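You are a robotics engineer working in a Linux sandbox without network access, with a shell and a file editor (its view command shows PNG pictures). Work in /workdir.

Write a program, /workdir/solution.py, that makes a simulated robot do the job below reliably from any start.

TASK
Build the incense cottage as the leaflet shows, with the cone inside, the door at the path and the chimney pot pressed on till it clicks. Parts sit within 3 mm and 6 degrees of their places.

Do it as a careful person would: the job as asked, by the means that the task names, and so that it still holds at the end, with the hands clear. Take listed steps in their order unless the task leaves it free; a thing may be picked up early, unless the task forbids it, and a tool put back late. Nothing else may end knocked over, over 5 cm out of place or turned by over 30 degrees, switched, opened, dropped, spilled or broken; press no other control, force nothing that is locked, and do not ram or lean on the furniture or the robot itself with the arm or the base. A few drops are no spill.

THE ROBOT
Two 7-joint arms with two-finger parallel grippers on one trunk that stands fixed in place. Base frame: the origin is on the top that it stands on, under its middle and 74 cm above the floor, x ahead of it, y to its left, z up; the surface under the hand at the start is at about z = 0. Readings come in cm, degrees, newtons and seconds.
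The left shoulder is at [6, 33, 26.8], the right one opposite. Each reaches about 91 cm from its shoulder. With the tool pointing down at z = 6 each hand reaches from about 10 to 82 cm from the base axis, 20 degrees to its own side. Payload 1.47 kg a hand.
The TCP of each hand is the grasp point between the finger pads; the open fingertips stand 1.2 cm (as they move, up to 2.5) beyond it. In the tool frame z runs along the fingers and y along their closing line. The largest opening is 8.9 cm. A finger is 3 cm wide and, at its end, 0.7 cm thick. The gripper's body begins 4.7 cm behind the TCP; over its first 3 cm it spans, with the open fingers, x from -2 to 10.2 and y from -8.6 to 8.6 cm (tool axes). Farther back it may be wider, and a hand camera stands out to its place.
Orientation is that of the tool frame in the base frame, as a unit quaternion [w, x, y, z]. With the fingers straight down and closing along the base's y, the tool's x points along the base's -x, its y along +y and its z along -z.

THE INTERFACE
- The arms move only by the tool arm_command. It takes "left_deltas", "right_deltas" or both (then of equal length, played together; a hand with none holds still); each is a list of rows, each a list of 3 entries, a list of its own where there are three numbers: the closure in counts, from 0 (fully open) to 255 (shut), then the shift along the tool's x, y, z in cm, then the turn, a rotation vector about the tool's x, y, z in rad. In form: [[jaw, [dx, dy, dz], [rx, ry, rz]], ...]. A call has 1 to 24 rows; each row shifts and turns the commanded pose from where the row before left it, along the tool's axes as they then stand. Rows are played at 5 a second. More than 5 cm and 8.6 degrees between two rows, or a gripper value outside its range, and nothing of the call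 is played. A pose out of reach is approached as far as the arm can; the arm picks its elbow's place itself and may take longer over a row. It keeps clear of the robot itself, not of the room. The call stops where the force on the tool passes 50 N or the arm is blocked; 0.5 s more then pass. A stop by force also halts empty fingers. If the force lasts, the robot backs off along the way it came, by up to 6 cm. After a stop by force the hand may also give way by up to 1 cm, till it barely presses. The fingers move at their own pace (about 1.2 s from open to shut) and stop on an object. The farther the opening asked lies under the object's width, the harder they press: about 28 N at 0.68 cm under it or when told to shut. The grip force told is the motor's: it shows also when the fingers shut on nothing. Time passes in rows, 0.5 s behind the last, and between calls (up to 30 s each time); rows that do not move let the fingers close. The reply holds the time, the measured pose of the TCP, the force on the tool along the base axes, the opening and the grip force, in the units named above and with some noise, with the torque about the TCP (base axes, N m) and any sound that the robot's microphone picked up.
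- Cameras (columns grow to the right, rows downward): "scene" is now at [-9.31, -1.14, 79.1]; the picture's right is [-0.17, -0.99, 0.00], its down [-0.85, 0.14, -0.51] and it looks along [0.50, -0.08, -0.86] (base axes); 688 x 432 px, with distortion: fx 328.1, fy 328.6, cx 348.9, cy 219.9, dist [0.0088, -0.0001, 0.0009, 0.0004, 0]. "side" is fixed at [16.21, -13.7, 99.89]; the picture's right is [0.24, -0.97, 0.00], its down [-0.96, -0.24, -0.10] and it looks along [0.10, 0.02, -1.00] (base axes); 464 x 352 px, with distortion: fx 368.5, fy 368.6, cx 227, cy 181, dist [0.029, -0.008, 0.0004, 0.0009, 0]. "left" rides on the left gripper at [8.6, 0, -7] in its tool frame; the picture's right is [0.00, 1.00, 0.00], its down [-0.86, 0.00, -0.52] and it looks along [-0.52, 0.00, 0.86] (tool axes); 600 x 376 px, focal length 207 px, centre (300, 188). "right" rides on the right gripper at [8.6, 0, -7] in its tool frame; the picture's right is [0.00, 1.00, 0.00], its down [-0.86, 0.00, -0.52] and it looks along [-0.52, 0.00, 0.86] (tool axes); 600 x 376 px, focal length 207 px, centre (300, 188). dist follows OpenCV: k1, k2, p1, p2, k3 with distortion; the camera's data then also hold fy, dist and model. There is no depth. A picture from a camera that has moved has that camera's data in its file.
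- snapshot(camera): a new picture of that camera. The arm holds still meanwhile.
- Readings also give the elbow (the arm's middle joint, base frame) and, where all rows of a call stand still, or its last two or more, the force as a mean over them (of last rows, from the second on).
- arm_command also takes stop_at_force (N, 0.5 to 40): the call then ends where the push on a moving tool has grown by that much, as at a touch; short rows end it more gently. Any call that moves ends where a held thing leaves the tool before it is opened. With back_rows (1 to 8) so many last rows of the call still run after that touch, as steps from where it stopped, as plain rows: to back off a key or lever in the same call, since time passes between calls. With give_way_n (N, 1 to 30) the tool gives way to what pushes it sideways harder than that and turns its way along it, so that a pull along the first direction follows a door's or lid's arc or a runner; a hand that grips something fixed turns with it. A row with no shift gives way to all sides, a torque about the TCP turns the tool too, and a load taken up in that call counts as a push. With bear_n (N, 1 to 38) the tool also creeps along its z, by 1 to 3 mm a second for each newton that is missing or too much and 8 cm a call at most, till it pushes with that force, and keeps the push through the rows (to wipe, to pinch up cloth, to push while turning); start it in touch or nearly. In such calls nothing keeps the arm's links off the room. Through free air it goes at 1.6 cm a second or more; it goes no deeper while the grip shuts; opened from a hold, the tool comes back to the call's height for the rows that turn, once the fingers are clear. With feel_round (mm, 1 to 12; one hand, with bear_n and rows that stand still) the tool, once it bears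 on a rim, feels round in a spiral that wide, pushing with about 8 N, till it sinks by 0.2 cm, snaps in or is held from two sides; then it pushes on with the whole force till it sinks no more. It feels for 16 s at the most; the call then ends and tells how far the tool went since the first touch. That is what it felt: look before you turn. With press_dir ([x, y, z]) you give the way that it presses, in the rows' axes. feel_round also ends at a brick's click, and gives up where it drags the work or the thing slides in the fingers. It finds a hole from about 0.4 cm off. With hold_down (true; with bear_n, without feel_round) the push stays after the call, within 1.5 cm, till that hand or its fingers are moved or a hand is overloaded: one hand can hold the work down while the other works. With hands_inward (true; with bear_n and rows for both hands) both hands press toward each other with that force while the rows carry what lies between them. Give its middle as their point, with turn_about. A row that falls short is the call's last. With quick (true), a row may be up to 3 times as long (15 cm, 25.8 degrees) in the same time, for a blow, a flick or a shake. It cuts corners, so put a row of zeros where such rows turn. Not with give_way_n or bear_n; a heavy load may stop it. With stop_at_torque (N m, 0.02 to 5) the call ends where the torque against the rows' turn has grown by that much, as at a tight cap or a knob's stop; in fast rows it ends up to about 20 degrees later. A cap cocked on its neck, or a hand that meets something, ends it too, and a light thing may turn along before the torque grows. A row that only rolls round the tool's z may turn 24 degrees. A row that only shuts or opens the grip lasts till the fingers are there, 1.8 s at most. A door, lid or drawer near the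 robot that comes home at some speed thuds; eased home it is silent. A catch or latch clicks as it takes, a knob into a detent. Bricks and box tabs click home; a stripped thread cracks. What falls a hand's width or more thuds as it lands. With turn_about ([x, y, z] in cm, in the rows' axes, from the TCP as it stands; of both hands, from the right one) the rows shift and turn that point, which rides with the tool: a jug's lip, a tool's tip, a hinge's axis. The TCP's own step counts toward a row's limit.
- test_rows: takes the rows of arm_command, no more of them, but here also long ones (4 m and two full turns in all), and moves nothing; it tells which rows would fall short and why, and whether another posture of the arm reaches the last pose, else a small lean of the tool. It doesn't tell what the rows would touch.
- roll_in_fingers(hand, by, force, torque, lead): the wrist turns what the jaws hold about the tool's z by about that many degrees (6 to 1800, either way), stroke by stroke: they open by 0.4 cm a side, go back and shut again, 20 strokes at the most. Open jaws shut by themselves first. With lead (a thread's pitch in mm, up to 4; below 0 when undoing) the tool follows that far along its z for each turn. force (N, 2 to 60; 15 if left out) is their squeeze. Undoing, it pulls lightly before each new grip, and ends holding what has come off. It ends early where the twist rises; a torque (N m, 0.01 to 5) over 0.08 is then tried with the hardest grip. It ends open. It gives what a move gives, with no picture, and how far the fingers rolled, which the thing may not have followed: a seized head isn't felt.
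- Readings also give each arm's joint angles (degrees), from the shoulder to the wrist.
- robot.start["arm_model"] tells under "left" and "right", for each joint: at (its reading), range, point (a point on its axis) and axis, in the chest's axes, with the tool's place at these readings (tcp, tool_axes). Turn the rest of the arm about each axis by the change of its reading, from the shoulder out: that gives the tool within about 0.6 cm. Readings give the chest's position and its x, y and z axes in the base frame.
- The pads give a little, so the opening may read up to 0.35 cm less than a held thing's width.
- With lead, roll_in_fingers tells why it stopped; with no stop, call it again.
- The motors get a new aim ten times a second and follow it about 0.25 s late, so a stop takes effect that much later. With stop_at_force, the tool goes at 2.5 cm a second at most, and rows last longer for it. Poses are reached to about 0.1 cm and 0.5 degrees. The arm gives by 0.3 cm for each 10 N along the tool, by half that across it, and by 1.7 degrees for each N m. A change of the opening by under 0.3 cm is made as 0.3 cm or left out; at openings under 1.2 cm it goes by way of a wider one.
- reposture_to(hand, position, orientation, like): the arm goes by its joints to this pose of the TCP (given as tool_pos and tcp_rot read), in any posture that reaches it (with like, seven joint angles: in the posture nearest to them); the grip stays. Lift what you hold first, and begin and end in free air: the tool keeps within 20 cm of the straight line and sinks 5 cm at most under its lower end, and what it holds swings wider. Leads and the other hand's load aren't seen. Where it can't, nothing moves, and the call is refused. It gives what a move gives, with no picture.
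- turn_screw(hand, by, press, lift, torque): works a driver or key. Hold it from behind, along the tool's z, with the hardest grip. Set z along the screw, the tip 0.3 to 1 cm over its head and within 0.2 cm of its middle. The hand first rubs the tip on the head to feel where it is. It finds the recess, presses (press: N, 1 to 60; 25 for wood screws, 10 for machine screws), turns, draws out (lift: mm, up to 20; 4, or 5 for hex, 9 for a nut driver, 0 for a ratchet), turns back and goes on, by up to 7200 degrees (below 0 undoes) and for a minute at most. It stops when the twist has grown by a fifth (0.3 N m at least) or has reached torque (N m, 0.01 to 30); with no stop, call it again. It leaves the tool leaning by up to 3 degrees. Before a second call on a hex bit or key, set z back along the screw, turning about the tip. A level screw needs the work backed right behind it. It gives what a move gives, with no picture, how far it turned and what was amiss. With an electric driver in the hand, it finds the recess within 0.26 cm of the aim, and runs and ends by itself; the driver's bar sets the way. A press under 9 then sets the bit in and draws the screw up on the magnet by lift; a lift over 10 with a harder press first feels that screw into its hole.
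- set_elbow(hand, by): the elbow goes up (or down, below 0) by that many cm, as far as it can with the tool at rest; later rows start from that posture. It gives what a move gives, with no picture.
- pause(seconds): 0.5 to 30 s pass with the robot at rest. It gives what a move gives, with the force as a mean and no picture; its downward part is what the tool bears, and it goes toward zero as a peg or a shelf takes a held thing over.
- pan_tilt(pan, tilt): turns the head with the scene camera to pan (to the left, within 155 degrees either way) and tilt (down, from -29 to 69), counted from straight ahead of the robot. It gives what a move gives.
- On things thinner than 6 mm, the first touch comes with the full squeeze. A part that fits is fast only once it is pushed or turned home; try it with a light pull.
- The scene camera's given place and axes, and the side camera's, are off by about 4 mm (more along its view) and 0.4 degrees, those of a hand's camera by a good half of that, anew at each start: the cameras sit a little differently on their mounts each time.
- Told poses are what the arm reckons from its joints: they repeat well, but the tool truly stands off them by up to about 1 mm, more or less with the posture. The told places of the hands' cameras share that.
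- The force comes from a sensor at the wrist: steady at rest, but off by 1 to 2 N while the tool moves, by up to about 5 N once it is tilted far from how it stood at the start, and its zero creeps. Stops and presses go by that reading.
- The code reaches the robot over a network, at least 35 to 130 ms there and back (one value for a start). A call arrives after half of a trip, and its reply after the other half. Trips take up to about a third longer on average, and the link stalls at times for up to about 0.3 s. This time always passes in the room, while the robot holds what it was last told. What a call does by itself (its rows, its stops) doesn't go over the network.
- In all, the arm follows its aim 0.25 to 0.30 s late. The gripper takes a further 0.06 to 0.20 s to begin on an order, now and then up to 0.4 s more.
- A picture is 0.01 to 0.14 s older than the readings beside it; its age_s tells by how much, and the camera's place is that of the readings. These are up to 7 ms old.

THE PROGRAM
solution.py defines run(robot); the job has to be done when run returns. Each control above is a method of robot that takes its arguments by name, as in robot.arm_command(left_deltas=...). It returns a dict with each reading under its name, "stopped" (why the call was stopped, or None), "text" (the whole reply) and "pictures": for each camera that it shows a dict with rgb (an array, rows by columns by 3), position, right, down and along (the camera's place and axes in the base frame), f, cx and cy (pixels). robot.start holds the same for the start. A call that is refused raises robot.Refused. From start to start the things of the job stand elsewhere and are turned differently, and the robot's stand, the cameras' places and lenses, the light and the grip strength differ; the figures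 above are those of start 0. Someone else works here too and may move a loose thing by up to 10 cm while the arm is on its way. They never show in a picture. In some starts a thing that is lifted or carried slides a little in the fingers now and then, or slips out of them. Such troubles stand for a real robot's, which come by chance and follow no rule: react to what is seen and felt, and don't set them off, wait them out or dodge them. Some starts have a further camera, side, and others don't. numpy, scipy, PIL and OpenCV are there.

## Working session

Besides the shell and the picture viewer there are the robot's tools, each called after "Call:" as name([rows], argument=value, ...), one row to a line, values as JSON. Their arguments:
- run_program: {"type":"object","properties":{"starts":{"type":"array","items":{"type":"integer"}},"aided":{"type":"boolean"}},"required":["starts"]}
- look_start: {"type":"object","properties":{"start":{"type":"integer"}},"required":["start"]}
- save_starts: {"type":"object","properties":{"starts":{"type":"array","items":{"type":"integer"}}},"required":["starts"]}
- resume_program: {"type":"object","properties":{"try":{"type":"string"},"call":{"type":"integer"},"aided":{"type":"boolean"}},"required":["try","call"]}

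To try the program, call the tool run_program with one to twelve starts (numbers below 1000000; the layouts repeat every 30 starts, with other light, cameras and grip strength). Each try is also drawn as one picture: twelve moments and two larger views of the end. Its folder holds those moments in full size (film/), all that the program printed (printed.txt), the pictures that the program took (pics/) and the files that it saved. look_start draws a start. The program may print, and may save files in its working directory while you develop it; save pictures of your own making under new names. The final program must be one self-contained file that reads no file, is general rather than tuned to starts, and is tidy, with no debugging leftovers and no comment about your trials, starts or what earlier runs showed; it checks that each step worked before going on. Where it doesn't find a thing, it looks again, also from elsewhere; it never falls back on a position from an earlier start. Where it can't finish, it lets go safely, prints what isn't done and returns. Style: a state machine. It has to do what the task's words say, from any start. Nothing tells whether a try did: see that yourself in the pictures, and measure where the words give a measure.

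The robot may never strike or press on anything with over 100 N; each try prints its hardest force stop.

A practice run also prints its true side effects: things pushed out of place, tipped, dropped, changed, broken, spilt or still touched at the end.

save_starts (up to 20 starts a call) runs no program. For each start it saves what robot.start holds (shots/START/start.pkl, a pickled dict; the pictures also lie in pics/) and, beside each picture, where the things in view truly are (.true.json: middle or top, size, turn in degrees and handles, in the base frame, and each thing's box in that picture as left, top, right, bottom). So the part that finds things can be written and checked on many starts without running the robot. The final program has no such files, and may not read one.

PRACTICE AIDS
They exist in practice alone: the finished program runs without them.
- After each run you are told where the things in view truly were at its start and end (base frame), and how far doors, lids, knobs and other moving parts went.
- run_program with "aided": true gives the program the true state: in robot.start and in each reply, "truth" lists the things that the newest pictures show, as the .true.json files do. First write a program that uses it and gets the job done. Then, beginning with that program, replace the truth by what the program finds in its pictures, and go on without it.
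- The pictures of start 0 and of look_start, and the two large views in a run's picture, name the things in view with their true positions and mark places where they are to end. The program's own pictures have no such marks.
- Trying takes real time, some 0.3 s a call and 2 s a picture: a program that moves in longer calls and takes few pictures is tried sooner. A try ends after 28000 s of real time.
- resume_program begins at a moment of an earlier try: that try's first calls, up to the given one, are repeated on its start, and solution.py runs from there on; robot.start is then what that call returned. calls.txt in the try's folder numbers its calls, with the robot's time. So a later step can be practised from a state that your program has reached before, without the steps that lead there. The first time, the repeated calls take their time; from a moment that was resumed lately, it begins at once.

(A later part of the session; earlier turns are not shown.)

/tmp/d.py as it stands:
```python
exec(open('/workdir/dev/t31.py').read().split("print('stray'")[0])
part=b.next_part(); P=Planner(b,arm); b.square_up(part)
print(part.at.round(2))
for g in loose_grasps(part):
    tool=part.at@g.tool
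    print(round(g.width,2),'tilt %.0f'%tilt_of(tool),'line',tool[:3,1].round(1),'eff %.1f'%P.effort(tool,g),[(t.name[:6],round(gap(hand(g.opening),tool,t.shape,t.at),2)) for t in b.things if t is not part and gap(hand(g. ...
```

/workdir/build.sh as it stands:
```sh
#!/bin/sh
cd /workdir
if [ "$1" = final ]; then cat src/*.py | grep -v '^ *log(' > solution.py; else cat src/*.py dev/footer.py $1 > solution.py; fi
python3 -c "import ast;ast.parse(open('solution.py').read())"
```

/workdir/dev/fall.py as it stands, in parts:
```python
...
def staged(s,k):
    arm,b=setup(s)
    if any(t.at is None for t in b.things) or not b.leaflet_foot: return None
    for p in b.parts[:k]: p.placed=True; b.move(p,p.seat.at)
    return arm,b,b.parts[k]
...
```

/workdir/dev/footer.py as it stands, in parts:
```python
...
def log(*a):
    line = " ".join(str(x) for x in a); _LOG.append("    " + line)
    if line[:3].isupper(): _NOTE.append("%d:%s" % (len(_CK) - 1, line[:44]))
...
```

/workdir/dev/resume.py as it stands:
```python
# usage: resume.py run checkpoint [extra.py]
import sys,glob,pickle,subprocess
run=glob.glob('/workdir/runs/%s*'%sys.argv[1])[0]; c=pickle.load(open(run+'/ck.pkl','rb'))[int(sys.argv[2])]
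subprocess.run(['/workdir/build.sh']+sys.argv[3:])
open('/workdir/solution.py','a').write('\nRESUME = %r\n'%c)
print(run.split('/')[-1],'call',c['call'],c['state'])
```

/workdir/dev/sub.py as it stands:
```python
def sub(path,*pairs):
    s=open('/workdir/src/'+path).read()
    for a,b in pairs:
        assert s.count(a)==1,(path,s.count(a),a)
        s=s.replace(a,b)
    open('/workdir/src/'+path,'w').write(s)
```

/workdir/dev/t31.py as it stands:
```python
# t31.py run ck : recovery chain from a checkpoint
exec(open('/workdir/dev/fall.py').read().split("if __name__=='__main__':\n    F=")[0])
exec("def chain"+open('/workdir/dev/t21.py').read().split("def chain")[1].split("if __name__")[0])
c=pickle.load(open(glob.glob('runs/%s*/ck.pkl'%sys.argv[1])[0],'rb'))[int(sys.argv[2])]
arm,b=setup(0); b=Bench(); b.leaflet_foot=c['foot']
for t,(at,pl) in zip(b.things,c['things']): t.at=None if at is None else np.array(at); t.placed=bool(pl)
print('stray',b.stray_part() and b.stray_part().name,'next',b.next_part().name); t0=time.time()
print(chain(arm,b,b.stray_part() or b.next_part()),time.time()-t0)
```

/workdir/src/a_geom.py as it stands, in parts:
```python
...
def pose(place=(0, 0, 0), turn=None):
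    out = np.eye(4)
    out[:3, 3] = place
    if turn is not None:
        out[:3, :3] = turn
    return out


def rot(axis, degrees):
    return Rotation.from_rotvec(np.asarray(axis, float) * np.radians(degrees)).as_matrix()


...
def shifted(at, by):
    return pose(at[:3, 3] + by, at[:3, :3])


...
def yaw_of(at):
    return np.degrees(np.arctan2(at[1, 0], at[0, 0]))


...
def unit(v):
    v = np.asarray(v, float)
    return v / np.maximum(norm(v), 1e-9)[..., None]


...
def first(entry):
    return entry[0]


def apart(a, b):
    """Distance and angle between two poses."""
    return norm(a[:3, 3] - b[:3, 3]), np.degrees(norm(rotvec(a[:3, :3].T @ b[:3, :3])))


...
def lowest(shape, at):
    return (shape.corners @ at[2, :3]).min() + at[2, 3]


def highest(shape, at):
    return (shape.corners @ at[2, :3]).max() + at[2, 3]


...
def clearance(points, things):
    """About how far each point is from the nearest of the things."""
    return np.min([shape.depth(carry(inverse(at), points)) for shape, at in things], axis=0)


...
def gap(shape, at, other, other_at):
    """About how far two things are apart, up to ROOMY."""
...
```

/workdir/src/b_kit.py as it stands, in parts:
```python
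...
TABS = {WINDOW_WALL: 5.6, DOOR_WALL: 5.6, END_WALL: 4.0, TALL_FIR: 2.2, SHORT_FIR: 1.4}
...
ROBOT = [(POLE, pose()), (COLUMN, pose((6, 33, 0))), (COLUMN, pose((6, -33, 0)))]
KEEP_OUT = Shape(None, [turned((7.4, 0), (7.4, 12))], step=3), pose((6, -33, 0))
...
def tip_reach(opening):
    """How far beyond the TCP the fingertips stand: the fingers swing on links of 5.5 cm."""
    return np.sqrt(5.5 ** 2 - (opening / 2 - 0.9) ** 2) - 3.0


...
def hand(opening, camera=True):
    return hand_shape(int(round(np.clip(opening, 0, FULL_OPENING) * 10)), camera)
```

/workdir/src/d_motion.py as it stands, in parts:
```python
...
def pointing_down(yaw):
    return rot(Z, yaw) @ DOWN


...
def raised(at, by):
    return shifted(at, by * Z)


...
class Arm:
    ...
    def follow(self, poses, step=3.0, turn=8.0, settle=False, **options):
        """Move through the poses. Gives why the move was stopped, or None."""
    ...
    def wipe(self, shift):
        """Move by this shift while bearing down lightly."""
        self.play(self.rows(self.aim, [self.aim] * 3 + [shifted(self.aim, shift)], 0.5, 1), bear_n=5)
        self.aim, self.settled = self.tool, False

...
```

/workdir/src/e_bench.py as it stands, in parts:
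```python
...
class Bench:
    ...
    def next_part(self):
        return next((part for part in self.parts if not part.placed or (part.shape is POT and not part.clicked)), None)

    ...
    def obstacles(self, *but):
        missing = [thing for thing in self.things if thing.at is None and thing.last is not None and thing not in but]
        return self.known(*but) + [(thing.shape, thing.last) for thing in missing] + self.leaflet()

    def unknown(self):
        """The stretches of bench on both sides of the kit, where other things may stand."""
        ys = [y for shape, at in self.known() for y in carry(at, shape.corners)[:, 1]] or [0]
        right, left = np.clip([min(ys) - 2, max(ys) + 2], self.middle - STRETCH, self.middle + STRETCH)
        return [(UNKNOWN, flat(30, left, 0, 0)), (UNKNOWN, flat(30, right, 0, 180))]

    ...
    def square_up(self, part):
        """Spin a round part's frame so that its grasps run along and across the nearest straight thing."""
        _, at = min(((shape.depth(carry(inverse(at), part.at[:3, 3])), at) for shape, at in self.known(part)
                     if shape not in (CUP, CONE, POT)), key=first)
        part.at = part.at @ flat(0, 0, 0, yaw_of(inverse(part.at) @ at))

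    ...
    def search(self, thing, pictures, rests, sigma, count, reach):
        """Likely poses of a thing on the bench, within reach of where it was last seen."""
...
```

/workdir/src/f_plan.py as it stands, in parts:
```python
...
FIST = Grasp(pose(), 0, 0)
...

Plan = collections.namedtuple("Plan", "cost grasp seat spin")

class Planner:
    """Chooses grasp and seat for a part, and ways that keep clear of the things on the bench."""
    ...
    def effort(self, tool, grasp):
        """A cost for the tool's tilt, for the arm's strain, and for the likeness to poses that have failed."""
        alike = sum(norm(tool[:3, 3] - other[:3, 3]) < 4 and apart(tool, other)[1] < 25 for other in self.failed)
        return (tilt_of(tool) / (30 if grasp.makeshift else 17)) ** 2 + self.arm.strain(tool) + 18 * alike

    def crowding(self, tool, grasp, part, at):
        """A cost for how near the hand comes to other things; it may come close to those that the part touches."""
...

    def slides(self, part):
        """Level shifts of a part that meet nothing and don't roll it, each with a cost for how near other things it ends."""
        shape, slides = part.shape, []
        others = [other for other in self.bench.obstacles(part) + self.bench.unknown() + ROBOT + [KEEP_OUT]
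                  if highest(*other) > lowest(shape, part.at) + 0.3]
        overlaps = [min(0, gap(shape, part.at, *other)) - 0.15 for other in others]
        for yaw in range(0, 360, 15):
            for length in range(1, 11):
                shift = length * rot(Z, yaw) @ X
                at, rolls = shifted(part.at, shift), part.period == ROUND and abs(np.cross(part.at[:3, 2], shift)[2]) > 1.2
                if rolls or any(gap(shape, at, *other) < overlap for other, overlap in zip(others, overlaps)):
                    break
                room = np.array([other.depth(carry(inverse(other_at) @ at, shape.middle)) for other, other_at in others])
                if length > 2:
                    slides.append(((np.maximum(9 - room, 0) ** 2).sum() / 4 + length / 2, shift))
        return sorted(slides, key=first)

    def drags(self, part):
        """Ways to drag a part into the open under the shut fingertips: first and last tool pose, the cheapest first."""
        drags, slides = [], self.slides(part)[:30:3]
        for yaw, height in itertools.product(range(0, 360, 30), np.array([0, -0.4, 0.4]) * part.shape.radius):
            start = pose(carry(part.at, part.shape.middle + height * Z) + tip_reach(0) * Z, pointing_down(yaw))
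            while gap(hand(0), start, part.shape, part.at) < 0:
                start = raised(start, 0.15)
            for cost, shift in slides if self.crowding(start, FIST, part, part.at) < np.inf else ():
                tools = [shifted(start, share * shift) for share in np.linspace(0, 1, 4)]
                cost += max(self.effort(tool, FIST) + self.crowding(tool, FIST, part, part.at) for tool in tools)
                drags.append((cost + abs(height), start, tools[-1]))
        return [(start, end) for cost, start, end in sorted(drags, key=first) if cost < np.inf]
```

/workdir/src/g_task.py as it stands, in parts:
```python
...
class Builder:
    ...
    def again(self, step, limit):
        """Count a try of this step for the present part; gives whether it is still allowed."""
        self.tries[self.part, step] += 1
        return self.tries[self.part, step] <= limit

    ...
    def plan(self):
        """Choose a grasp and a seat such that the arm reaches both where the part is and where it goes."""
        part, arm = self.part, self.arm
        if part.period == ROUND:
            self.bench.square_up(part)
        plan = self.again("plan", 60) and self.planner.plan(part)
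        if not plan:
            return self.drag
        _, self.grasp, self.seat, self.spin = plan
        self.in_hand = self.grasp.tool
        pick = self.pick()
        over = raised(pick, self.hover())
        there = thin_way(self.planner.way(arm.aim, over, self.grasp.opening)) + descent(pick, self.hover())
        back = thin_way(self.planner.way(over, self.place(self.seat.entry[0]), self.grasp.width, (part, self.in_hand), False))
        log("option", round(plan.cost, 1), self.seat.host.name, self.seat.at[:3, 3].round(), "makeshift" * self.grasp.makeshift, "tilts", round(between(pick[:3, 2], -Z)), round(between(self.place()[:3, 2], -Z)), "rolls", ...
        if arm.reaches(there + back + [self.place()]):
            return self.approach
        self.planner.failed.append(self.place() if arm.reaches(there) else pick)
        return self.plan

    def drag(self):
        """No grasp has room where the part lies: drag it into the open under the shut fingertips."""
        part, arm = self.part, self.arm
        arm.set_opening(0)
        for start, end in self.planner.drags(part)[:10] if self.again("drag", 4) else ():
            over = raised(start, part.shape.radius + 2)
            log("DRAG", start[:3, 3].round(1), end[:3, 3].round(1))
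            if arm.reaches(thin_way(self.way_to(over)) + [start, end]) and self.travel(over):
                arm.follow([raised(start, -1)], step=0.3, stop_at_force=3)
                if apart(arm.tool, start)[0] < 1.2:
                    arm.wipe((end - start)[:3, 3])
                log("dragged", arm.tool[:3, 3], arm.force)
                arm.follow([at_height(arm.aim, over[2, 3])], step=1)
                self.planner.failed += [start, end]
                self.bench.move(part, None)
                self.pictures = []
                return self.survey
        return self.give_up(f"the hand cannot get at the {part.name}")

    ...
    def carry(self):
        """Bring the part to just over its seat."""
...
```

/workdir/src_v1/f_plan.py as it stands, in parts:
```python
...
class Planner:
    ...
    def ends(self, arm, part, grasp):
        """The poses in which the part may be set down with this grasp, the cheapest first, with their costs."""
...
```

```bash
cd /workdir && sed -i 's/for p in b.parts\[:k\]: p.placed=True;/for p in b.parts[:k]: p.placed=True; p.clicked=p.shape is POT;/' dev/fall.py; grep -n "placed" dev/t18.py; timeout 100 python3 /tmp/d.py 048_start76 68 | sed 's/np.float64//g' | awk 'NR<5||NR%2==0' | head -50
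```

```text
26:        part.placed=True; b.move(part,part.seat.at)
[[-4.500e-01 -1.700e-01  8.800e-01  3.577e+01]
 [-8.900e-01  1.000e-02 -4.500e-01 -2.410e+01]
 [ 7.000e-02 -9.900e-01 -1.500e-01  9.200e-01]
 [ 0.000e+00  0.000e+00  0.000e+00  1.000e+00]]
3.4 tilt 46 line [ 0.9 -0.5 -0.2] eff 2.3 [('base', (-0.59)), ('roof', (-1.46))]
3.4 tilt 46 line [-0.9  0.5  0.2] eff 2.7 [('base', (-0.59)), ('roof', (-1.36))]
3.4 tilt 31 line [ 0.9 -0.5 -0.2] eff 1.1 [('base', (-0.82)), ('roof', (-1.66))]
3.4 tilt 31 line [-0.9  0.5  0.2] eff 1.2 [('base', (-0.82))]
3.4 tilt 17 line [ 0.9 -0.5 -0.2] eff 0.3 [('base', (-1.11)), ('roof', (-0.08))]
3.4 tilt 17 line [-0.9  0.5  0.2] eff 0.3 [('base', (-1.11))]
3.4 tilt 17 line [ 0.9 -0.5 -0.2] eff 0.3 [('base', (-1.09)), ('roof', (-0.37))]
3.4 tilt 17 line [-0.9  0.5  0.2] eff 0.3 [('base', (-1.09))]
3.4 tilt 17 line [ 0.9 -0.5 -0.2] eff 0.3 [('base', (-0.91)), ('roof', (-0.53))]
3.4 tilt 17 line [-0.9  0.5  0.2] eff 0.3 [('base', (-0.91))]
3.4 tilt 9 line [ 0.9 -0.5 -0.2] eff 0.1 [('base', (-1.13))]
3.4 tilt 9 line [-0.9  0.5  0.2] eff 0.1 [('base', (-1.1)), ('outer ', (-0.35)), ('inner ', (0.19))]
3.4 tilt 9 line [ 0.9 -0.5 -0.2] eff 0.1 [('base', (-1.1))]
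3.4 tilt 9 line [-0.9  0.5  0.2] eff 0.1 [('base', (-1.1)), ('outer ', (-0.34)), ('inner ', (0.21))]
3.4 tilt 9 line [ 0.9 -0.5 -0.2] eff 0.1 [('base', (-1.03))]
3.4 tilt 9 line [-0.9  0.5  0.2] eff 0.1 [('base', (-1.03)), ('outer ', (-0.33)), ('inner ', (0.27))]
3.4 tilt 9 line [ 0.9 -0.5 -0.2] eff 0.1 [('base', (-0.86))]
3.4 tilt 9 line [-0.9  0.5  0.2] eff 0.1 [('base', (-0.86)), ('outer ', (-0.34))]
3.4 tilt 9 line [ 0.9 -0.5 -0.2] eff 0.1 [('base', (-0.77))]
3.4 tilt 9 line [-0.9  0.5  0.2] eff 0.1 [('base', (-0.77)), ('outer ', (-0.35))]
3.4 tilt 17 line [ 0.9 -0.5 -0.2] eff 0.3 [('base', (-1.09))]
3.4 tilt 17 line [-0.9  0.5  0.2] eff 0.3 [('base', (-1.09)), ('outer ', (-0.45)), ('inner ', (-0.73))]
3.4 tilt 17 line [ 0.9 -0.5 -0.2] eff 0.3 [('base', (-0.89))]
3.4 tilt 17 line [-0.9  0.5  0.2] eff 0.3 [('base', (-0.89)), ('outer ', (-0.45)), ('inner ', (-0.55))]
3.4 tilt 17 line [ 0.9 -0.5 -0.2] eff 0.3 [('base', (-0.73))]
3.4 tilt 17 line [-0.9  0.5  0.2] eff 0.3 [('base', (-0.73)), ('outer ', (-0.66)), ('inner ', (-0.43))]
3.4 tilt 31 line [ 0.9 -0.5 -0.2] eff 1.1 [('base', (-0.8)), ('outer ', (-0.23))]
3.4 tilt 31 line [-0.9  0.5  0.2] eff 1.1 [('base', (-0.8)), ('outer ', (-0.04)), ('inner ', (-1.18))]
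3.4 tilt 46 line [ 0.9 -0.5 -0.2] eff 2.3 [('base', (-0.91)), ('outer ', (-2.55)), ('inner ', (-0.84))]
3.4 tilt 46 line [-0.9  0.5  0.2] eff 2.3 [('base', (-0.91)), ('rack', (-1.18)), ('outer ', (-2.55)), ('inner ', (-1.78))]
3.4 tilt 10 line [ 0.9 -0.5 -0.2] eff 0.1 [('base', (-1.03))]
3.4 tilt 10 line [-0.9  0.5  0.2] eff 0.1 [('base', (-1.03)), ('outer ', (0.26))]
3.4 tilt 10 line [ 0.9 -0.5 -0.2] eff 0.1 [('base', (-1.03))]
3.4 tilt 10 line [-0.9  0.5  0.2] eff 0.1 [('base', (-1.03)), ('outer ', (0.28))]
3.4 tilt 10 line [ 0.9 -0.5 -0.2] eff 0.1 [('base', (-1.03))]
3.4 tilt 10 line [-0.9  0.5  0.2] eff 0.1 [('base', (-1.03)), ('outer ', (0.29))]
3.4 tilt 10 line [ 0.9 -0.5 -0.2] eff 0.1 [('base', (-0.88))]
3.4 tilt 10 line [-0.9  0.5  0.2] eff 0.1 [('base', (-0.88))]
3.4 tilt 10 line [ 0.9 -0.5 -0.2] eff 0.1 [('base', (-0.7))]
3.4 tilt 10 line [-0.9  0.5  0.2] eff 0.1 [('base', (-0.7))]
1.56 tilt 45 line [0.5 0.9 0. ] eff 56.6 [('base', (-1.72))]
1.56 tilt 45 line [-0.5 -0.9  0. ] eff 56.6 [('base', (-1.15))]
1.56 tilt 30 line [0.5 0.9 0. ] eff 1.4 [('base', (-1.16))]
1.56 tilt 30 line [-0.5 -0.9  0. ] eff 1.4 [('base', (-1.16))]
1.43 tilt 30 line [0.5 0.9 0. ] eff 1.5 [('base', (-1.15))]
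1.43 tilt 30 line [-0.5 -0.9  0. ] eff 1.5 [('base', (-1.15))]
```

```bash
cd /workdir && sed -i 's/part.placed=True; b.move/part.placed=True; part.clicked=part.shape is POT; b.move/' dev/t18.py; python3 dev/resume.py 048_start76 68
```

```text
048_start76 call 321 plan
```

```bash
cd /workdir && cat > dev/x_until.py <<'EOF'

def HOOK(b, state):
    return None if b.part and "wall" in b.part.name else state()
EOF
python3 dev/resume.py 048_start76 68 dev/x_until.py
```

```text
048_start76 call 321 plan
```

Call:
resume_program(try="048_start76", call=321, aided=true)

```text
start 76: the program ran to its end; ended at 847 s after 133 calls; force stops 0; side effects: none; picture: runs/049_start76/film.png
truly, at the start (base frame, cm): cottage base middle [28.2, -18.4, 1.2], turned -93.0 degrees; door wall middle [15.4, 1.6, 4.9], turned -99.0 degrees; two-window wall middle [20.5, 0.7, 4.9], turned -99.0 degrees; end wall middle [31.0, -37.5, 4.9], turned -87.0 degrees; end wall middle [36.2, -37.2, 4.9], turned -87.0 degrees; tall fir middle [25.6, -0.1, 6.0], turned -99.0 degrees; short fir middle [25.8, -37.7, 4.5], turned -87.0 degrees; burner cup middle [11.9, -26.1, 1.1], turned -163.0 degrees; incense cone middle [10.0, -18.0, 1.7], turned -136.0 degrees; cottage roof middle [44.0, -13.7, 3.6], turned -106.0 degrees; chimney pot middle [42.4, -30.8, 1.3], turned 23.0 degrees; mould divider middle [35.4, -58.5, 4.7], turned -90.0 degrees; mould divider middle [30.8, -58.5, 4.7], turned -90.0 degrees; mould divider middle [26.2, -58.5, 4.7], turned -90.0 degrees; cottage leaflet middle [59.9, -17.0, 13.3], turned -90.0 degrees; mould divider middle [21.6, -58.5, 4.7], turned -90.0 degrees
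truly, at the end (base frame, cm): cottage base middle [28.2, -18.5, 1.2], turned -93.0 degrees; door wall middle [15.4, 1.6, 4.9], turned -99.0 degrees; two-window wall middle [20.5, 0.7, 4.9], turned -99.0 degrees; end wall middle [31.0, -37.5, 4.9], turned -87.0 degrees; end wall middle [36.2, -37.2, 4.9], turned -87.0 degrees; tall fir middle [25.6, -0.1, 6.0], turned -99.0 degrees; short fir middle [25.8, -37.7, 4.5], turned -87.0 degrees; burner cup middle [29.9, -15.5, 2.6], turned 106.0 degrees; incense cone middle [37.2, -24.9, 0.5], turned -117.0 degrees; cottage roof middle [44.0, -13.7, 3.6], turned -106.0 degrees; chimney pot middle [42.4, -30.8, 1.3], turned 23.0 degrees; cottage leaflet middle [59.9, -17.0, 13.3], turned -90.0 degrees; panel rack middle [31.0, -37.5, 1.0], turned -87.0 degrees; vanity slab middle [31.0, 44.0, 1.0], turned -90.0 degrees; mould divider middle [35.4, -58.5, 4.7], turned -90.0 degrees; mould divider middle [30.8, -58.5, 4.7], turned -90.0 degrees
Not done: the hand cannot get at the incense cone. Not in place: incense cone, two-window wall, outer end wall, inner end wall, door wall, roof, chimney pot, short fir, tall fir.
1:DRAG [ 37.3 -24.9   4.1] [ 40.2 -25.6   4.1]; 2:survey incense c; 4:examine incense c; 6:DRAG [ 37.2 -24.8   4.1] [ 40.1 -25.6   4.1]; 7:survey incense c; 9:examine incense c; 11:DRAG [ 37.2 -24.8   4. ] [ 40.1 -25.6   4. ]; 12:survey incense c; 12:UNTWIST [61.7, -24.4, -21.2, 122.1, -8.9, 80; 14:examine incense c; 16:DRAG [ 37.2 -24.8   4. ] [ 40.1 -25.6   4. ]; 17:survey incense c; 19:examine incense c | cpu 75 real 248
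```

```bash
cd /workdir && grep "^#\|gripped\|dragged\|option\|fallen\|insert sh\|in hand" runs/049_start76/log.txt | grep -v "choose\|carry\|approach\|release" | cut -c1-100; python3 dev/resume.py 048_start73 12 dev/x_until.py
```

```text
#0 551s/0/1 plan incense cone right
#1 551s/8/8 drag incense cone right
    dragged [ 40.26 -25.62   2.9 ] [-0.3  0.7 -0.3]
#2 578s/25/10 survey incense cone right
    fallen incense cone 0.88 (array([ 37.1, -24.7,   0.6]), 97)
#4 598s/41/14 examine incense cone right
    fallen incense cone 0.93 (array([ 37.2, -24.8,   0.6]), 99)
#5 621s/58/17 plan incense cone right
#6 621s/65/24 drag incense cone right
    dragged [ 40.05 -25.56   3.21] [-0.2 -0.1 -0.5]
#7 648s/82/26 survey incense cone right
    fallen incense cone 0.84 (array([ 37.1, -24.7,   0.6]), 97)
#9 668s/98/30 examine incense cone right
    fallen incense cone 0.92 (array([ 37.2, -24.8,   0.6]), 98)
#10 691s/115/33 plan incense cone right
#11 691s/123/41 drag incense cone right
    dragged [ 40.12 -25.67   2.92] [0.  0.7 0.2]
#12 719s/142/44 survey incense cone right
    fallen incense cone 0.9 (array([ 37.1, -24.8,   0.6]), 99)
#14 740s/159/48 examine incense cone right
    fallen incense cone 0.93 (array([ 37.2, -24.8,   0.7]), 99)
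#15 764s/176/51 plan incense cone right
#16 764s/184/59 drag incense cone right
    dragged [ 40.09 -25.66   2.84] [-0.4  0.4  0.1]
#17 790s/201/61 survey incense cone right
    fallen incense cone 0.85 (array([ 37.1, -24.8,   0.6]), 97)
#19 809s/217/65 examine incense cone right
    fallen incense cone 0.94 (array([ 37.2, -24.8,   0.6]), 98)
#20 833s/233/68 plan incense cone right
#21 833s/241/75 drag incense cone right
#22 845s/247/75 finish incense cone right
048_start73 call 61 examine
```

```bash
cd /workdir && grep -n "bear_n" runs/049_start76/calls.txt | head -2 | cut -c1-300; sed -n 322,332p runs/049_start76/calls.txt | cut -c1-250; ls runs/049_start76 runs/049_start76/film
```

```text
322 550.9 s pause
323 560.5 s arm_command
324 562.4 s test_rows
325 567.8 s arm_command
326 570.0 s arm_command
327 574.0 s arm_command
328 576.3 s arm_command
329 578.1 s arm_command
330 579.9 s arm_command
331 583.9 s arm_command
332 585.9 s arm_command
runs/049_start76:
calls.txt
ck.pkl
film
film.png
log.txt
pics
printed.txt
rec.pkl
solution.py

runs/049_start76/film:
00_0s.png
01_30s.png
02_72s.png
03_101s.png
04_149s.png
05_192s.png
06_279s.png
07_349s.png
08_482s.png
09_607s.png
10_797s.png
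11_847s.png
```

Call:
resume_program(try="048_start73", call=61, aided=true)

```text
start 73: the program ran to its end; ended at 216 s after 59 calls; force stops 0; side effects: none; picture: runs/050_start73/film.png
truly, at the start (base frame, cm): cottage base middle [35.1, -10.9, 1.2], turned -87.0 degrees; door wall middle [30.4, 7.0, 4.9], turned -85.0 degrees; two-window wall middle [35.6, 7.5, 4.9], turned -85.0 degrees; end wall middle [29.8, -30.6, 4.9], turned -101.0 degrees; end wall middle [35.0, -31.6, 4.9], turned -101.0 degrees; tall fir middle [40.7, 8.0, 6.0], turned -85.0 degrees; short fir middle [24.7, -29.6, 4.5], turned -101.0 degrees; burner cup middle [19.6, 9.4, 1.1], turned 124.0 degrees; incense cone middle [20.4, 4.8, 1.7], turned 15.0 degrees; cottage roof middle [49.7, -8.0, 3.6], turned -91.0 degrees; chimney pot middle [49.8, -27.1, 1.3], turned -124.0 degrees; wall rack middle [35.6, 7.5, 1.0], turned -85.0 degrees; cottage leaflet middle [64.9, -12.0, 13.3], turned -90.0 degrees; mould divider middle [40.4, -53.5, 4.7], turned -90.0 degrees; mould divider middle [35.8, -53.5, 4.7], turned -90.0 degrees; mould divider middle [31.2, -53.5, 4.7], turned -90.0 degrees
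truly, at the end (base frame, cm): cottage base middle [35.0, -11.1, 1.2], turned -87.0 degrees; door wall middle [30.4, 7.1, 4.9], turned -85.0 degrees; two-window wall middle [35.6, 7.5, 4.9], turned -85.0 degrees; end wall middle [29.8, -30.6, 4.9], turned -101.0 degrees; end wall middle [35.0, -31.6, 4.9], turned -101.0 degrees; tall fir middle [40.7, 8.0, 6.0], turned -85.0 degrees; short fir middle [24.7, -29.6, 4.5], turned -101.0 degrees; burner cup middle [36.3, -7.8, 2.6], turned -146.0 degrees; incense cone middle [36.3, -7.9, 4.7], turned 13.0 degrees; cottage roof middle [49.7, -8.0, 3.6], turned -91.0 degrees; chimney pot middle [49.8, -27.1, 1.3], turned -124.0 degrees; wall rack middle [35.6, 7.5, 1.0], turned -85.0 degrees; panel rack middle [29.8, -30.6, 1.0], turned -101.0 degrees; cottage leaflet middle [64.9, -12.0, 13.3], turned -90.0 degrees; jar lid middle [33.5, 24.0, 1.7], turned -90.0 degrees; tumbler top middle [42.0, 24.0, 1.0], turned -90.0 degrees
0:examine burner cu; 6:FELT [-0.06 -0.22 -0.02] | cpu 8 real 94
```

```bash
cd /workdir && grep "^#\|gripped\|dragged\|option\|fallen\|insert sh\|in hand" runs/050_start73/log.txt | grep -v "choose\|carry\|approach\|release" | cut -c1-100; cat > /tmp/e6.py <<'EOF'
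exec(open('/workdir/dev/sub.py').read())
sub('f_plan.py',
("""                start = raised(start, 0.15)
""","""                start = raised(start, 0.05)
            off_top = highest(part.shape, part.at) - lowest(hand(0), start)
"""),
("drags.append((cost + abs(height), start, tools[-1]))","drags.append((cost + abs(height) + 15 * min(off_top, 0.3), start, tools[-1]))"))
EOF
python3 /tmp/e6.py; cat > /tmp/d.py <<'EOF'
exec(open('/workdir/dev/t31.py').read().split("print('stray'")[0])
part=b.next_part(); P=Planner(b,arm); b.square_up(part); t0=time.time()
for s,e in P.drags(part)[:6]: print(s[:3,3].round(2),e[:3,3].round(2),s[:2,0].round(2),round(highest(part.shape,part.at)-lowest(hand(0),s),2))
print(time.time()-t0)
EOF
timeout 100 python3 /tmp/d.py 048_start76 68;python3 dev/resume.py 048_start76 68 dev/x_until.py
```

```text
#0 109s/0/0 examine burner cup right
    fallen burner cup 0.91 (array([30.2,  1.1,  2.5]), 42)
#1 128s/17/6 plan burner cup right
    option 9.3 base [36. -8.  2.]  tilts 3 45 rolls 221.0 287.0
#3 139s/23/7 take burner cup right
    gripped 2.79 [0.1, 0.2, 0.2] [-0.053 -0.056 -0.058]
#5 152s/33/7 align burner cup right
    in hand 0.92 [0.   0.05 0.05] [ 0.1  0.  -0. ]
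#6 152s/34/7 insert burner cup right
    insert short [-0.   -0.03  0.73] []
#8 178s/66/7 verify burner cup right
#10 184s/71/7 plan incense cone right
    option 0.4 burner cup [36. -8.  3.]  tilts 0 0 rolls 46.0 73.0
#12 192s/75/8 take incense cone right
    gripped 1.28 [0.1, 0.2, 0.0] [ 0.044 -0.014  0.038]
#14 203s/83/8 align incense cone right
    in hand 0.93 [ 0.   -0.01 -0.05] [-0.1  0.   0. ]
#15 203s/84/8 insert incense cone right
    insert short [-0.01 -0.05 -0.05] []
#17 213s/91/8 verify incense cone right
#19 216s/94/8 plan two-window wall right
[ 37.26 -24.87   4.13] [ 40.16 -25.64   4.13] [ 1. -0.] -0.04
[ 37.26 -24.87   4.13] [ 40.16 -25.64   4.13] [ 0.87 -0.5 ] -0.04
[ 37.26 -24.87   4.08] [ 40.16 -25.64   4.08] [ 0.5  -0.87] 0.01
[ 37.26 -24.87   4.08] [ 40.16 -25.64   4.08] [-0.5   0.87] 0.01
[ 36.62 -24.54   4.09] [ 39.52 -25.32   4.09] [0. 1.] -0.0
[ 36.62 -24.54   4.09] [ 39.52 -25.32   4.09] [-0. -1.] -0.0
1.7928614616394043
048_start76 call 321 plan
```

Call:
resume_program(try="048_start76", call=321, aided=true)

```text
start 76: the program ran to its end; ended at 845 s after 134 calls; force stops 0; side effects: none; picture: runs/051_start76/film.png
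truly, at the start (base frame, cm): cottage base middle [28.2, -18.4, 1.2], turned -93.0 degrees; door wall middle [15.4, 1.6, 4.9], turned -99.0 degrees; two-window wall middle [20.5, 0.7, 4.9], turned -99.0 degrees; end wall middle [31.0, -37.5, 4.9], turned -87.0 degrees; end wall middle [36.2, -37.2, 4.9], turned -87.0 degrees; tall fir middle [25.6, -0.1, 6.0], turned -99.0 degrees; short fir middle [25.8, -37.7, 4.5], turned -87.0 degrees; burner cup middle [11.9, -26.1, 1.1], turned -163.0 degrees; incense cone middle [10.0, -18.0, 1.7], turned -136.0 degrees; cottage roof middle [44.0, -13.7, 3.6], turned -106.0 degrees; chimney pot middle [42.4, -30.8, 1.3], turned 23.0 degrees; mould divider middle [35.4, -58.5, 4.7], turned -90.0 degrees; mould divider middle [30.8, -58.5, 4.7], turned -90.0 degrees; mould divider middle [26.2, -58.5, 4.7], turned -90.0 degrees; cottage leaflet middle [59.9, -17.0, 13.3], turned -90.0 degrees; mould divider middle [21.6, -58.5, 4.7], turned -90.0 degrees
truly, at the end (base frame, cm): cottage base middle [28.2, -18.5, 1.2], turned -93.0 degrees; door wall middle [15.4, 1.6, 4.9], turned -99.0 degrees; two-window wall middle [20.5, 0.7, 4.9], turned -99.0 degrees; end wall middle [31.0, -37.5, 4.9], turned -87.0 degrees; end wall middle [36.2, -37.2, 4.9], turned -87.0 degrees; tall fir middle [25.6, -0.1, 6.0], turned -99.0 degrees; short fir middle [25.8, -37.7, 4.5], turned -87.0 degrees; burner cup middle [29.9, -15.5, 2.6], turned 106.0 degrees; incense cone middle [37.2, -24.9, 0.5], turned -116.0 degrees; cottage roof middle [44.0, -13.7, 3.6], turned -106.0 degrees; chimney pot middle [42.4, -30.8, 1.3], turned 23.0 degrees; cottage leaflet middle [59.9, -17.0, 13.3], turned -90.0 degrees; panel rack middle [31.0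, -37.5, 1.0], turned -87.0 degrees; vanity slab middle [31.0, 44.0, 1.0], turned -90.0 degrees; mould divider middle [35.4, -58.5, 4.7], turned -90.0 degrees; mould divider middle [30.8, -58.5, 4.7], turned -90.0 degrees
Not done: the hand cannot get at the incense cone. Not in place: incense cone, two-window wall, outer end wall, inner end wall, door wall, roof, chimney pot, short fir, tall fir.
1:DRAG [ 37.3 -24.9   4.1] [ 40.2 -25.6   4.1]; 2:survey incense c; 4:examine incense c; 6:DRAG [ 37.3 -24.8   4.1] [ 40.2 -25.6   4.1]; 7:survey incense c; 9:examine incense c; 11:DRAG [ 37.2 -24.8   4.1] [ 40.1 -25.6   4.1]; 12:survey incense c; 14:examine incense c; 16:DRAG [ 37.2 -24.8   4. ] [ 40.1 -25.6   4. ]; 17:survey incense c; 17:UNTWIST [64.0, -24.2, -22.9, 121.8, -9.8, 80; 19:examine incense c | cpu 72 real 241
```

```bash
cd /workdir && python3 - <<'EOF'
import glob,re
for f in sorted(glob.glob('runs/*/log.txt')):
    L=open(f).read().split('\n'); last=None
    for i,l in enumerate(L):
        m=re.search(r'picture \d+ \((\[.*?\], \S+ \S+)',l)
        if m: last=m.group(1)
        if 'DRAG' in l and ('start76' not in f):
            nxt=next((re.search(r'picture \d+ \((\[.*?\], \S+ \S+)',k).group(1) for k in L[i:] if re.search(r'picture \d+ \(',k)),None)
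            print(f[5:16],[k for k in L[:i] if k.startswith('#')][-1].split(' ',3)[3][:12],l.strip(),L[i+1].strip(),'|',last,'->',nxt)
EOF
```

```text
038_start53 outer end wa DRAG [ 38.2 -32.8   5.3] [ 42.2 -32.8   5.3] dragged [ 42.16 -32.68   3.8 ] [-0.2  0.  -0.6] | None -> [28.0, -32.2, 4.9], -83.0, 0,
038_start53 outer end wa DRAG [ 39.9 -32.8   3.5] [ 42.9 -32.8   3.5] dragged [ 43.04 -32.7    3.32] [-2.3  0.6  7. ] | [40.0, -32.7, 0.5], -82.0, 90, -> [28.0, -32.2, 4.9], -83.0, 0,
039_start58 incense cone DRAG [ 27.3 -13.2   4.1] [ 20.3 -13.2   4.1] dragged [ 20.52 -13.1    2.41] [2.9 0.8 5. ] | [27.6, -13.8, 0.6], -2.0, 99, -> [27.5, -13.8, 0.5], 3.0, 98,
039_start58 incense cone DRAG [ 27.3 -13.2   4.1] [ 21.3 -13.2   4.1] dragged [ 21.39 -13.1    2.43] [ 2.8 -1.5  5. ] | [27.5, -13.8, 0.5], 3.0, 98, -> [27.5, -13.9, 0.5], 5.0, 98,
039_start58 incense cone DRAG [ 27.2 -13.3   4.1] [ 21.2 -13.3   4.1] dragged [ 21.3  -13.21   2.43] [ 2.1 -1.2  5.2] | [27.5, -13.9, 0.5], 5.0, 98, -> [27.5, -13.9, 0.5], 6.0, 98,
039_start58 incense cone DRAG [ 27.2 -13.3   4.1] [ 21.2 -13.3   4.1] dragged [ 21.54 -13.04   2.42] [ 3.4 -2.   6.4] | [27.5, -13.9, 0.5], 6.0, 98, -> [27.0, -14.1, 0.5], 14.0, 98,
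039_start61 chimney pot  DRAG [ 53.9 -13.1   5.6] [ 47.9 -13.1   5.6] dragged [ 47.81 -13.03   3.83] [ 0.9 -0.4  0.5] | [53.9, -13.0, 1.6], -57.0, 155, -> [53.7, -12.9, 1.3], -53.0, 180,
039_start61 chimney pot  DRAG [ 54.2 -12.9   5. ] [ 48.2 -12.9   5. ] unreached right hand would fall short: row 6, 7, 8, 9, 10 (row 6: joint 7 at its end (1 is at the shoulder); short by 0.1 cm and 9.0 degrees; another posture of | [54.1, -12.9, 1.3], -54.0, 180, -> None
039_start61 chimney pot  DRAG [ 54.2 -12.9   5. ] [ 47.4 -11.1   5. ] unreached right hand would fall short: row 6, 7, 8, 9, 10 (row 6: joint 7 at its end (1 is at the shoulder); short by 0.1 cm and 9.0 degrees; another posture of | [54.1, -12.9, 1.3], -54.0, 180, -> None
039_start61 chimney pot  DRAG [ 54.2 -12.9   5. ] [ 47.2 -12.9   5. ] unreached right hand would fall short: row 6, 7, 8, 9, 10 (row 6: joint 7 at its end (1 is at the shoulder); short by 0.1 cm and 9.0 degrees; another posture of | [54.1, -12.9, 1.3], -54.0, 180, -> None
039_start61 chimney pot  DRAG [ 54.2 -12.9   5. ] [ 49.4 -11.6   5. ] unreached right hand would fall short: row 6, 7, 8, 9, 10 (row 6: joint 7 at its end (1 is at the shoulder); short by 0.1 cm and 9.0 degrees; another posture of | [54.1, -12.9, 1.3], -54.0, 180, -> None
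039_start61 chimney pot  DRAG [ 54.2 -12.9   5. ] [ 49.  -15.9   5. ] unreached right hand would fall short: row 6, 7, 8, 9, 10 (row 6: joint 7 at its end (1 is at the shoulder); short by 0.1 cm and 9.0 degrees; another posture of | [54.1, -12.9, 1.3], -54.0, 180, -> None
039_start61 chimney pot  DRAG [ 54.2 -12.9   5. ] [ 48.2 -12.9   5. ] unreached right hand would fall short: row 6, 7, 8, 9, 10 (row 6: joint 7 at its end (1 is at the shoulder); short by 0.1 cm and 9.0 degrees; another posture of | [54.1, -12.9, 1.3], -54.0, 180, -> None
039_start61 chimney pot  DRAG [ 54.2 -12.9   4.9] [ 48.2 -12.9   4.9] unreached right hand would fall short: row 6, 7, 8, 9, 10 (row 6: joint 7 at its end (1 is at the shoulder); short by 0.1 cm and 9.0 degrees; another posture of | [54.1, -12.9, 1.3], -54.0, 180, -> None
039_start61 chimney pot  DRAG [ 54.2 -12.9   5. ] [ 47.4 -11.1   5. ] unreached right hand would fall short: row 6, 7, 8, 9, 10 (row 6: joint 7 at its end (1 is at the shoulder); short by 0.1 cm and 9.0 degrees; another posture of | [54.1, -12.9, 1.3], -54.0, 180, -> None
039_start61 chimney pot  DRAG [ 54.2 -12.9   4.9] [ 47.4 -11.1   4.9] unreached right hand would fall short: row 6, 7, 8, 9, 10 (row 6: joint 7 at its end (1 is at the shoulder); short by 0.1 cm and 9.0 degrees; another posture of | [54.1, -12.9, 1.3], -54.0, 180, -> None
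039_start61 chimney pot  DRAG [ 54.2 -12.9   5. ] [ 47.2 -12.9   5. ] unreached right hand would fall short: row 6, 7, 8, 9, 10 (row 6: joint 7 at its end (1 is at the shoulder); short by 0.1 cm and 9.0 degrees; another posture of | [54.1, -12.9, 1.3], -54.0, 180, -> None
045_start67 roof right DRAG [53.5 -6.9 11.4] [50.5 -6.9 11.4] dragged [50.38 -6.86  9.83] [-0.6  0.6  0.1] | [53.6, -6.6, 3.2], -173.0, 138, -> [53.6, -6.7, 3.2], -175.0, 138,
045_start67 roof right DRAG [53.5 -6.9 11.2] [50.5 -6.9 11.2] dragged [50.45 -6.97  9.74] [-0.3  0.2  0.5] | [53.6, -6.7, 3.2], -175.0, 138, -> [53.6, -6.8, 3.2], -176.0, 138,
045_start67 roof right DRAG [53.5 -7.  11.7] [50.5 -7.  11.7] dragged [50.45 -6.98 10.03] [-0.5  0.  -0.3] | [53.6, -6.8, 3.2], -176.0, 138, -> [53.6, -6.8, 3.2], -177.0, 137,
045_start67 roof right DRAG [53.5 -7.1 11.4] [50.5 -7.1 11.4] dragged [50.45 -7.1  10.07] [-0.2 -0.1  0.7] | [53.6, -6.8, 3.2], -177.0, 137, -> [53.6, -6.9, 3.2], -178.0, 137,
045_start69 short fir ri DRAG [ 34.1 -23.    3.5] [ 43.8 -25.6   3.5] dragged [ 43.7  -25.7    3.35] [-2.  -1.1  3.8] | [33.9, -23.0, 0.5], -83.0, 90, -> [40.4, -24.5, 0.5], -80.0, 90,
```

```bash
cd /workdir && cat > /tmp/e7.py <<'EOF'
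s=open('/workdir/src/f_plan.py').read()
i=s.index("    def slides(self, part):")
s=s[:i]+'''    def slides(self, part):
        """Level shifts of a part that meet nothing, each with a cost for how near other things it ends."""
        shape, slides = part.shape, []
        others = [other for other in self.bench.obstacles(part) + self.bench.unknown() + ROBOT + [KEEP_OUT]
                  if highest(*other) > lowest(shape, part.at) + 0.3]
        overlaps = [min(0, gap(shape, part.at, *other)) - 0.15 for other in others]
        for yaw in range(0, 360, 15):
            for length in range(1, 11):
                shift = length * rot(Z, yaw) @ X
                at = shifted(part.at, shift)
                if any(gap(shape, at, *other) < overlap for other, overlap in zip(others, overlaps)):
                    break
                room = np.array([clearance(carry(at, shape.middle), [other]) for other in others])
                if length in (3, 5, 7, 10):
                    slides.append(((np.maximum(9 - room, 0) ** 2).sum() / 4 + length / 2, shift))
        return sorted(slides, key=first)

    def shoves(self, part):
        """Ways to move a part into the open with the shut fingers: first and last tool pose, the cheapest first."""
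        shoves = []
        for cost, shift in self.slides(part):
            for start in contacts(part, shift):
                tools = [shifted(start, share * shift) for share in np.linspace(0, 1, 4)]
                if all(self.crowding(tool, FIST, part, part.at) < np.inf for tool in tools):
                    shoves.append((cost + max(self.effort(tool, FIST) for tool in tools), start, tools[-1]))
            if len(shoves) > 40:
                break
        return [(start, end) for _, start, end in sorted(shoves, key=first)]
'''
s=s.replace('''Plan = collections.namedtuple''','''def contacts(part, shift):
    """Poses of the shut hand that can shift a part: on top of a flat one, to draw it along, or behind any other."""
    middle, is_flat = carry(part.at, part.shape.middle), part.shape in TABS
    tips = middle if is_flat else (*middle[:2], lowest(part.shape, part.at) + 0.3)
    for yaw in yaw_of(pose(turn=np.outer(shift, X))) + np.arange(0, 360, 45 if is_flat else 90):
        tool = pose(tips + tip_reach(0) * Z, pointing_down(yaw))
        while gap(hand(0), tool, part.shape, part.at) < (0 if is_flat else 0.7):
            tool = shifted(tool, 0.2 * (Z if is_flat else -unit(shift)))
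        yield tool


Plan = collections.namedtuple''')
open('/workdir/src/f_plan.py','w').write(s)
exec(open('/workdir/dev/sub.py').read())
sub('g_task.py',("return self.drag\n","return self.shove\n"),
('''    def drag(self):
        """No grasp has room where the part lies: drag it into the open under the shut fingertips."""''','''    def shove(self):
        """No grasp has room where the part lies: move it into the open with the shut fingers."""'''),
('self.planner.drags(part)[:10] if self.again("drag", 4)','self.planner.shoves(part)[:20] if self.again("shove", 6)'),
("""                arm.follow([raised(start, -1)], step=0.3, stop_at_force=3)
                if apart(arm.tool, start)[0] < 1.2:
                    arm.wipe((end - start)[:3, 3])
""","""                if part.shape not in TABS:
                    arm.follow([start, end], step=0.25, stop_at_force=4)
                elif arm.follow([raised(start, -1)], step=0.3, stop_at_force=3) and apart(arm.tool, start)[0] < 1.2:
                    arm.wipe((end - start)[:3, 3])
"""))
EOF
python3 /tmp/e7.py; sed -i 's/P.drags(/P.shoves(/' dev/t21.py /tmp/d.py; grep -n -A6 "^def clearance" src/a_geom.py; timeout 100 python3 /tmp/d.py 048_start76 68; timeout 100 python3 /tmp/d.py 045_start69 123; timeout 100 python3 /tmp/d.py 045_start67 68; python3 dev/resume.py 048_start76 68 dev/x_until.py
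```

```text
218:def clearance(points, things):
219-    """About how far each point is from the nearest of the things."""
220-    return np.min([shape.depth(carry(inverse(at), points)) for shape, at in things], axis=0)
221-
222-
223-ROOMY = 2.0
224-
[ 37.26 -27.87   2.77] [ 37.26 -24.87   2.77] [ 1. -0.] 1.32
[ 37.26 -28.27   2.77] [ 37.26 -25.27   2.77] [0. 1.] 1.32
[ 37.26 -27.87   2.77] [ 37.26 -22.87   2.77] [ 1. -0.] 1.32
[ 37.26 -28.27   2.77] [ 37.26 -23.27   2.77] [0. 1.] 1.32
[ 37.26 -21.07   2.77] [ 37.26 -24.07   2.77] [0. 1.] 1.32
[ 37.26 -21.47   2.77] [ 37.26 -24.47   2.77] [ 1. -0.] 1.32
2.1483843326568604
4.495474338531494
[ 53.49 -15.86   2.58] [ 53.49 -12.86   2.58] [-0. -1.] 9.98
[ 53.49 -19.26   2.58] [ 53.49 -16.26   2.58] [0. 1.] 9.98
[53.49  0.54  2.58] [53.49 -2.46  2.58] [0. 1.] 9.98
[53.49  8.94  2.58] [53.49  5.94  2.58] [-0. -1.] 9.98
[ 53.49 -15.86   2.58] [ 53.49 -10.86   2.58] [-0. -1.] 9.98
[ 53.49 -19.26   2.58] [ 53.49 -14.26   2.58] [0. 1.] 9.98
9.834595918655396
048_start76 call 321 plan
```

```bash
cd /workdir && cat > /tmp/e8.py <<'EOF'
exec(open('/workdir/dev/sub.py').read())
sub('f_plan.py',
('''    middle, is_flat = carry(part.at, part.shape.middle), part.shape in TABS
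    tips = middle if is_flat else (*middle[:2], lowest(part.shape, part.at) + 0.3)
    for yaw in yaw_of(pose(turn=np.outer(shift, X))) + np.arange(0, 360, 45 if is_flat else 90):
        tool = pose(tips + tip_reach(0) * Z, pointing_down(yaw))
        while gap(hand(0), tool, part.shape, part.at) < (0 if is_flat else 0.7):
            tool = shifted(tool, 0.2 * (Z if is_flat else -unit(shift)))
        yield tool
''','''    shape = part.shape
    if shape in TABS:
        spots, yaws = carry(part.at, shape.middle + np.outer((0, -0.4, 0.4), shape.radius * Z)), range(0, 360, 30)
        away, room = Z, 0
    else:
        spots = [(*carry(part.at, shape.middle)[:2], max(0, lowest(shape, part.at)) + 0.3)]
        yaws = yaw_of(pose(turn=np.outer(shift, X))) + np.arange(0, 360, 90)
        away, room = -unit(shift), 0.5
    for spot, yaw in itertools.product(spots, yaws):
        tool = pose(spot + tip_reach(0) * Z, pointing_down(yaw))
        while gap(hand(0), tool, shape, part.at) < room:
            tool = shifted(tool, 0.2 * away)
        yield tool
'''),
("for cost, shift in self.slides(part):","for cost, shift in self.slides(part)[:40]:"))
EOF
python3 /tmp/e8.py; timeout 100 python3 /tmp/d.py 045_start69 123;  python3 dev/resume.py 048_start76 68 dev/x_until.py
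```

```text
1.7682244777679443
048_start76 call 321 plan
```

Call:
resume_program(try="048_start76", call=321, aided=true)

```text
start 76: the program ran to its end; ended at 789 s after 131 calls; force stops 0; side effects: none; picture: runs/052_start76/film.png
truly, at the start (base frame, cm): cottage base middle [28.2, -18.4, 1.2], turned -93.0 degrees; door wall middle [15.4, 1.6, 4.9], turned -99.0 degrees; two-window wall middle [20.5, 0.7, 4.9], turned -99.0 degrees; end wall middle [31.0, -37.5, 4.9], turned -87.0 degrees; end wall middle [36.2, -37.2, 4.9], turned -87.0 degrees; tall fir middle [25.6, -0.1, 6.0], turned -99.0 degrees; short fir middle [25.8, -37.7, 4.5], turned -87.0 degrees; burner cup middle [11.9, -26.1, 1.1], turned -163.0 degrees; incense cone middle [10.0, -18.0, 1.7], turned -136.0 degrees; cottage roof middle [44.0, -13.7, 3.6], turned -106.0 degrees; chimney pot middle [42.4, -30.8, 1.3], turned 23.0 degrees; mould divider middle [35.4, -58.5, 4.7], turned -90.0 degrees; mould divider middle [30.8, -58.5, 4.7], turned -90.0 degrees; mould divider middle [26.2, -58.5, 4.7], turned -90.0 degrees; cottage leaflet middle [59.9, -17.0, 13.3], turned -90.0 degrees; mould divider middle [21.6, -58.5, 4.7], turned -90.0 degrees
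truly, at the end (base frame, cm): cottage base middle [28.2, -18.5, 1.2], turned -93.0 degrees; door wall middle [15.4, 1.6, 4.9], turned -99.0 degrees; two-window wall middle [20.5, 0.7, 4.9], turned -99.0 degrees; end wall middle [31.0, -37.5, 4.9], turned -87.0 degrees; end wall middle [36.2, -37.2, 4.9], turned -87.0 degrees; tall fir middle [25.6, -0.1, 6.0], turned -99.0 degrees; short fir middle [25.8, -37.7, 4.5], turned -87.0 degrees; burner cup middle [29.9, -15.5, 2.6], turned 106.0 degrees; incense cone middle [29.8, -15.4, 4.7], turned 20.0 degrees; cottage roof middle [44.0, -13.7, 3.6], turned -106.0 degrees; chimney pot middle [42.4, -30.8, 1.3], turned 23.0 degrees; wall rack middle [20.5, 0.7, 1.0], turned -99.0 degrees; panel rack middle [31.0, -37.5, 1.0], turned -87.0 degrees; cottage leaflet middle [59.9, -17.0, 13.3], turned -90.0 degrees; jar lid middle [28.5, 19.0, 1.7], turned -90.0 degrees; tumbler top middle [37.0, 19.0, 1.0], turned -90.0 degrees
1:DRAG [ 37.3 -27.5   2.8] [ 37.3 -24.5   2.8]; 2:survey incense c; 4:examine incense c; 12:SET elbow [5.39, -60.1, 39.09]; 12:UNTWIST [67.5, -25.0, -25.9, 121.5, -10.9, 8; 14:examine incense c; 14:ELBOW 25.81 [10.61, -12.84, 12.58]; 14:SET elbow [-11.81, -47.91, 45.41]; 24:examine incense c; 24:ELBOW 32.51 [14.77, -21.57, 13.72]; 24:SET elbow [-14.59, -52.39, 36.11]; 24:SET elbow [-15.99, -50.91, 35.91] | cpu 33 real 191
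```

```bash
cd /workdir && grep "^#\|gripped\|dragged\|option\|fallen\|insert sh\|in hand" runs/052_start76/log.txt | grep -v "choose\|carry\|approach\|release" | cut -c1-100
```

```text
#0 551s/0/0 plan incense cone right
#1 551s/7/8 shove incense cone right
    dragged [ 37.34 -24.47   2.79] [-0.2  0.   0.2]
#2 577s/24/10 survey incense cone right
    fallen incense cone 0.91 (array([ 38.3, -22.9,   0.6]), 97)
#4 596s/40/14 examine incense cone right
    fallen incense cone 0.97 (array([ 38.4, -23. ,   0.7]), 99)
#5 619s/56/16 plan incense cone right
    option 12.0 table [ 14. -15.   1.] makeshift tilts 0 6 rolls 125.0 286.0
#7 640s/76/26 take incense cone right
    gripped 1.56 [-0.2, 0.1, -0.3] [0.046 0.013 0.07 ]
#9 654s/89/26 align incense cone right
    in hand 0.5 [0.   0.12 0.05] [ 0.1 -0.  -0.1]
#10 654s/90/26 insert incense cone right
    insert short [0.05 0.   0.02] []
#12 663s/97/26 verify incense cone right
#14 676s/105/26 examine incense cone right
    fallen incense cone 0.97 (array([ 12.1, -15.2,   0.7]), 100)
#15 694s/119/29 plan incense cone right
    option 12.9 table [ 15. -24.   0.] makeshift tilts 64 36 rolls 44.0 200.0
#17 708s/128/30 take incense cone right
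    gripped 1.29 [-1.8, 0.7, -3.4] [-0.028  0.054  0.023]
#19 722s/140/30 align incense cone right
    in hand 0.34 [ 0.   -0.   -0.07] [ 0.  0. -0.]
#20 722s/140/30 insert incense cone right
    insert short [-0.05  0.02  0.46] []
#22 730s/147/30 verify incense cone right
#24 737s/151/30 examine incense cone right
    fallen incense cone 1.0 (array([ 14.9, -24.6,   1.8]), 0)
#25 755s/164/32 plan incense cone right
    option 10.3 burner cup [ 30. -15.   3.]  tilts 30 30 rolls 201.0 187.0
#27 763s/170/32 take incense cone right
    gripped 1.22 [-0.2, 0.4, -1.2] [ 0.038 -0.062  0.037]
#29 775s/179/33 align incense cone right
    in hand 0.83 [ 0.01  0.04 -0.01] [-0.1 -0.  -0. ]
#30 775s/180/33 insert incense cone right
    insert short [-0.03  0.01 -0.02] []
#32 784s/188/33 verify incense cone right
#34 789s/191/33 plan two-window wall right
```

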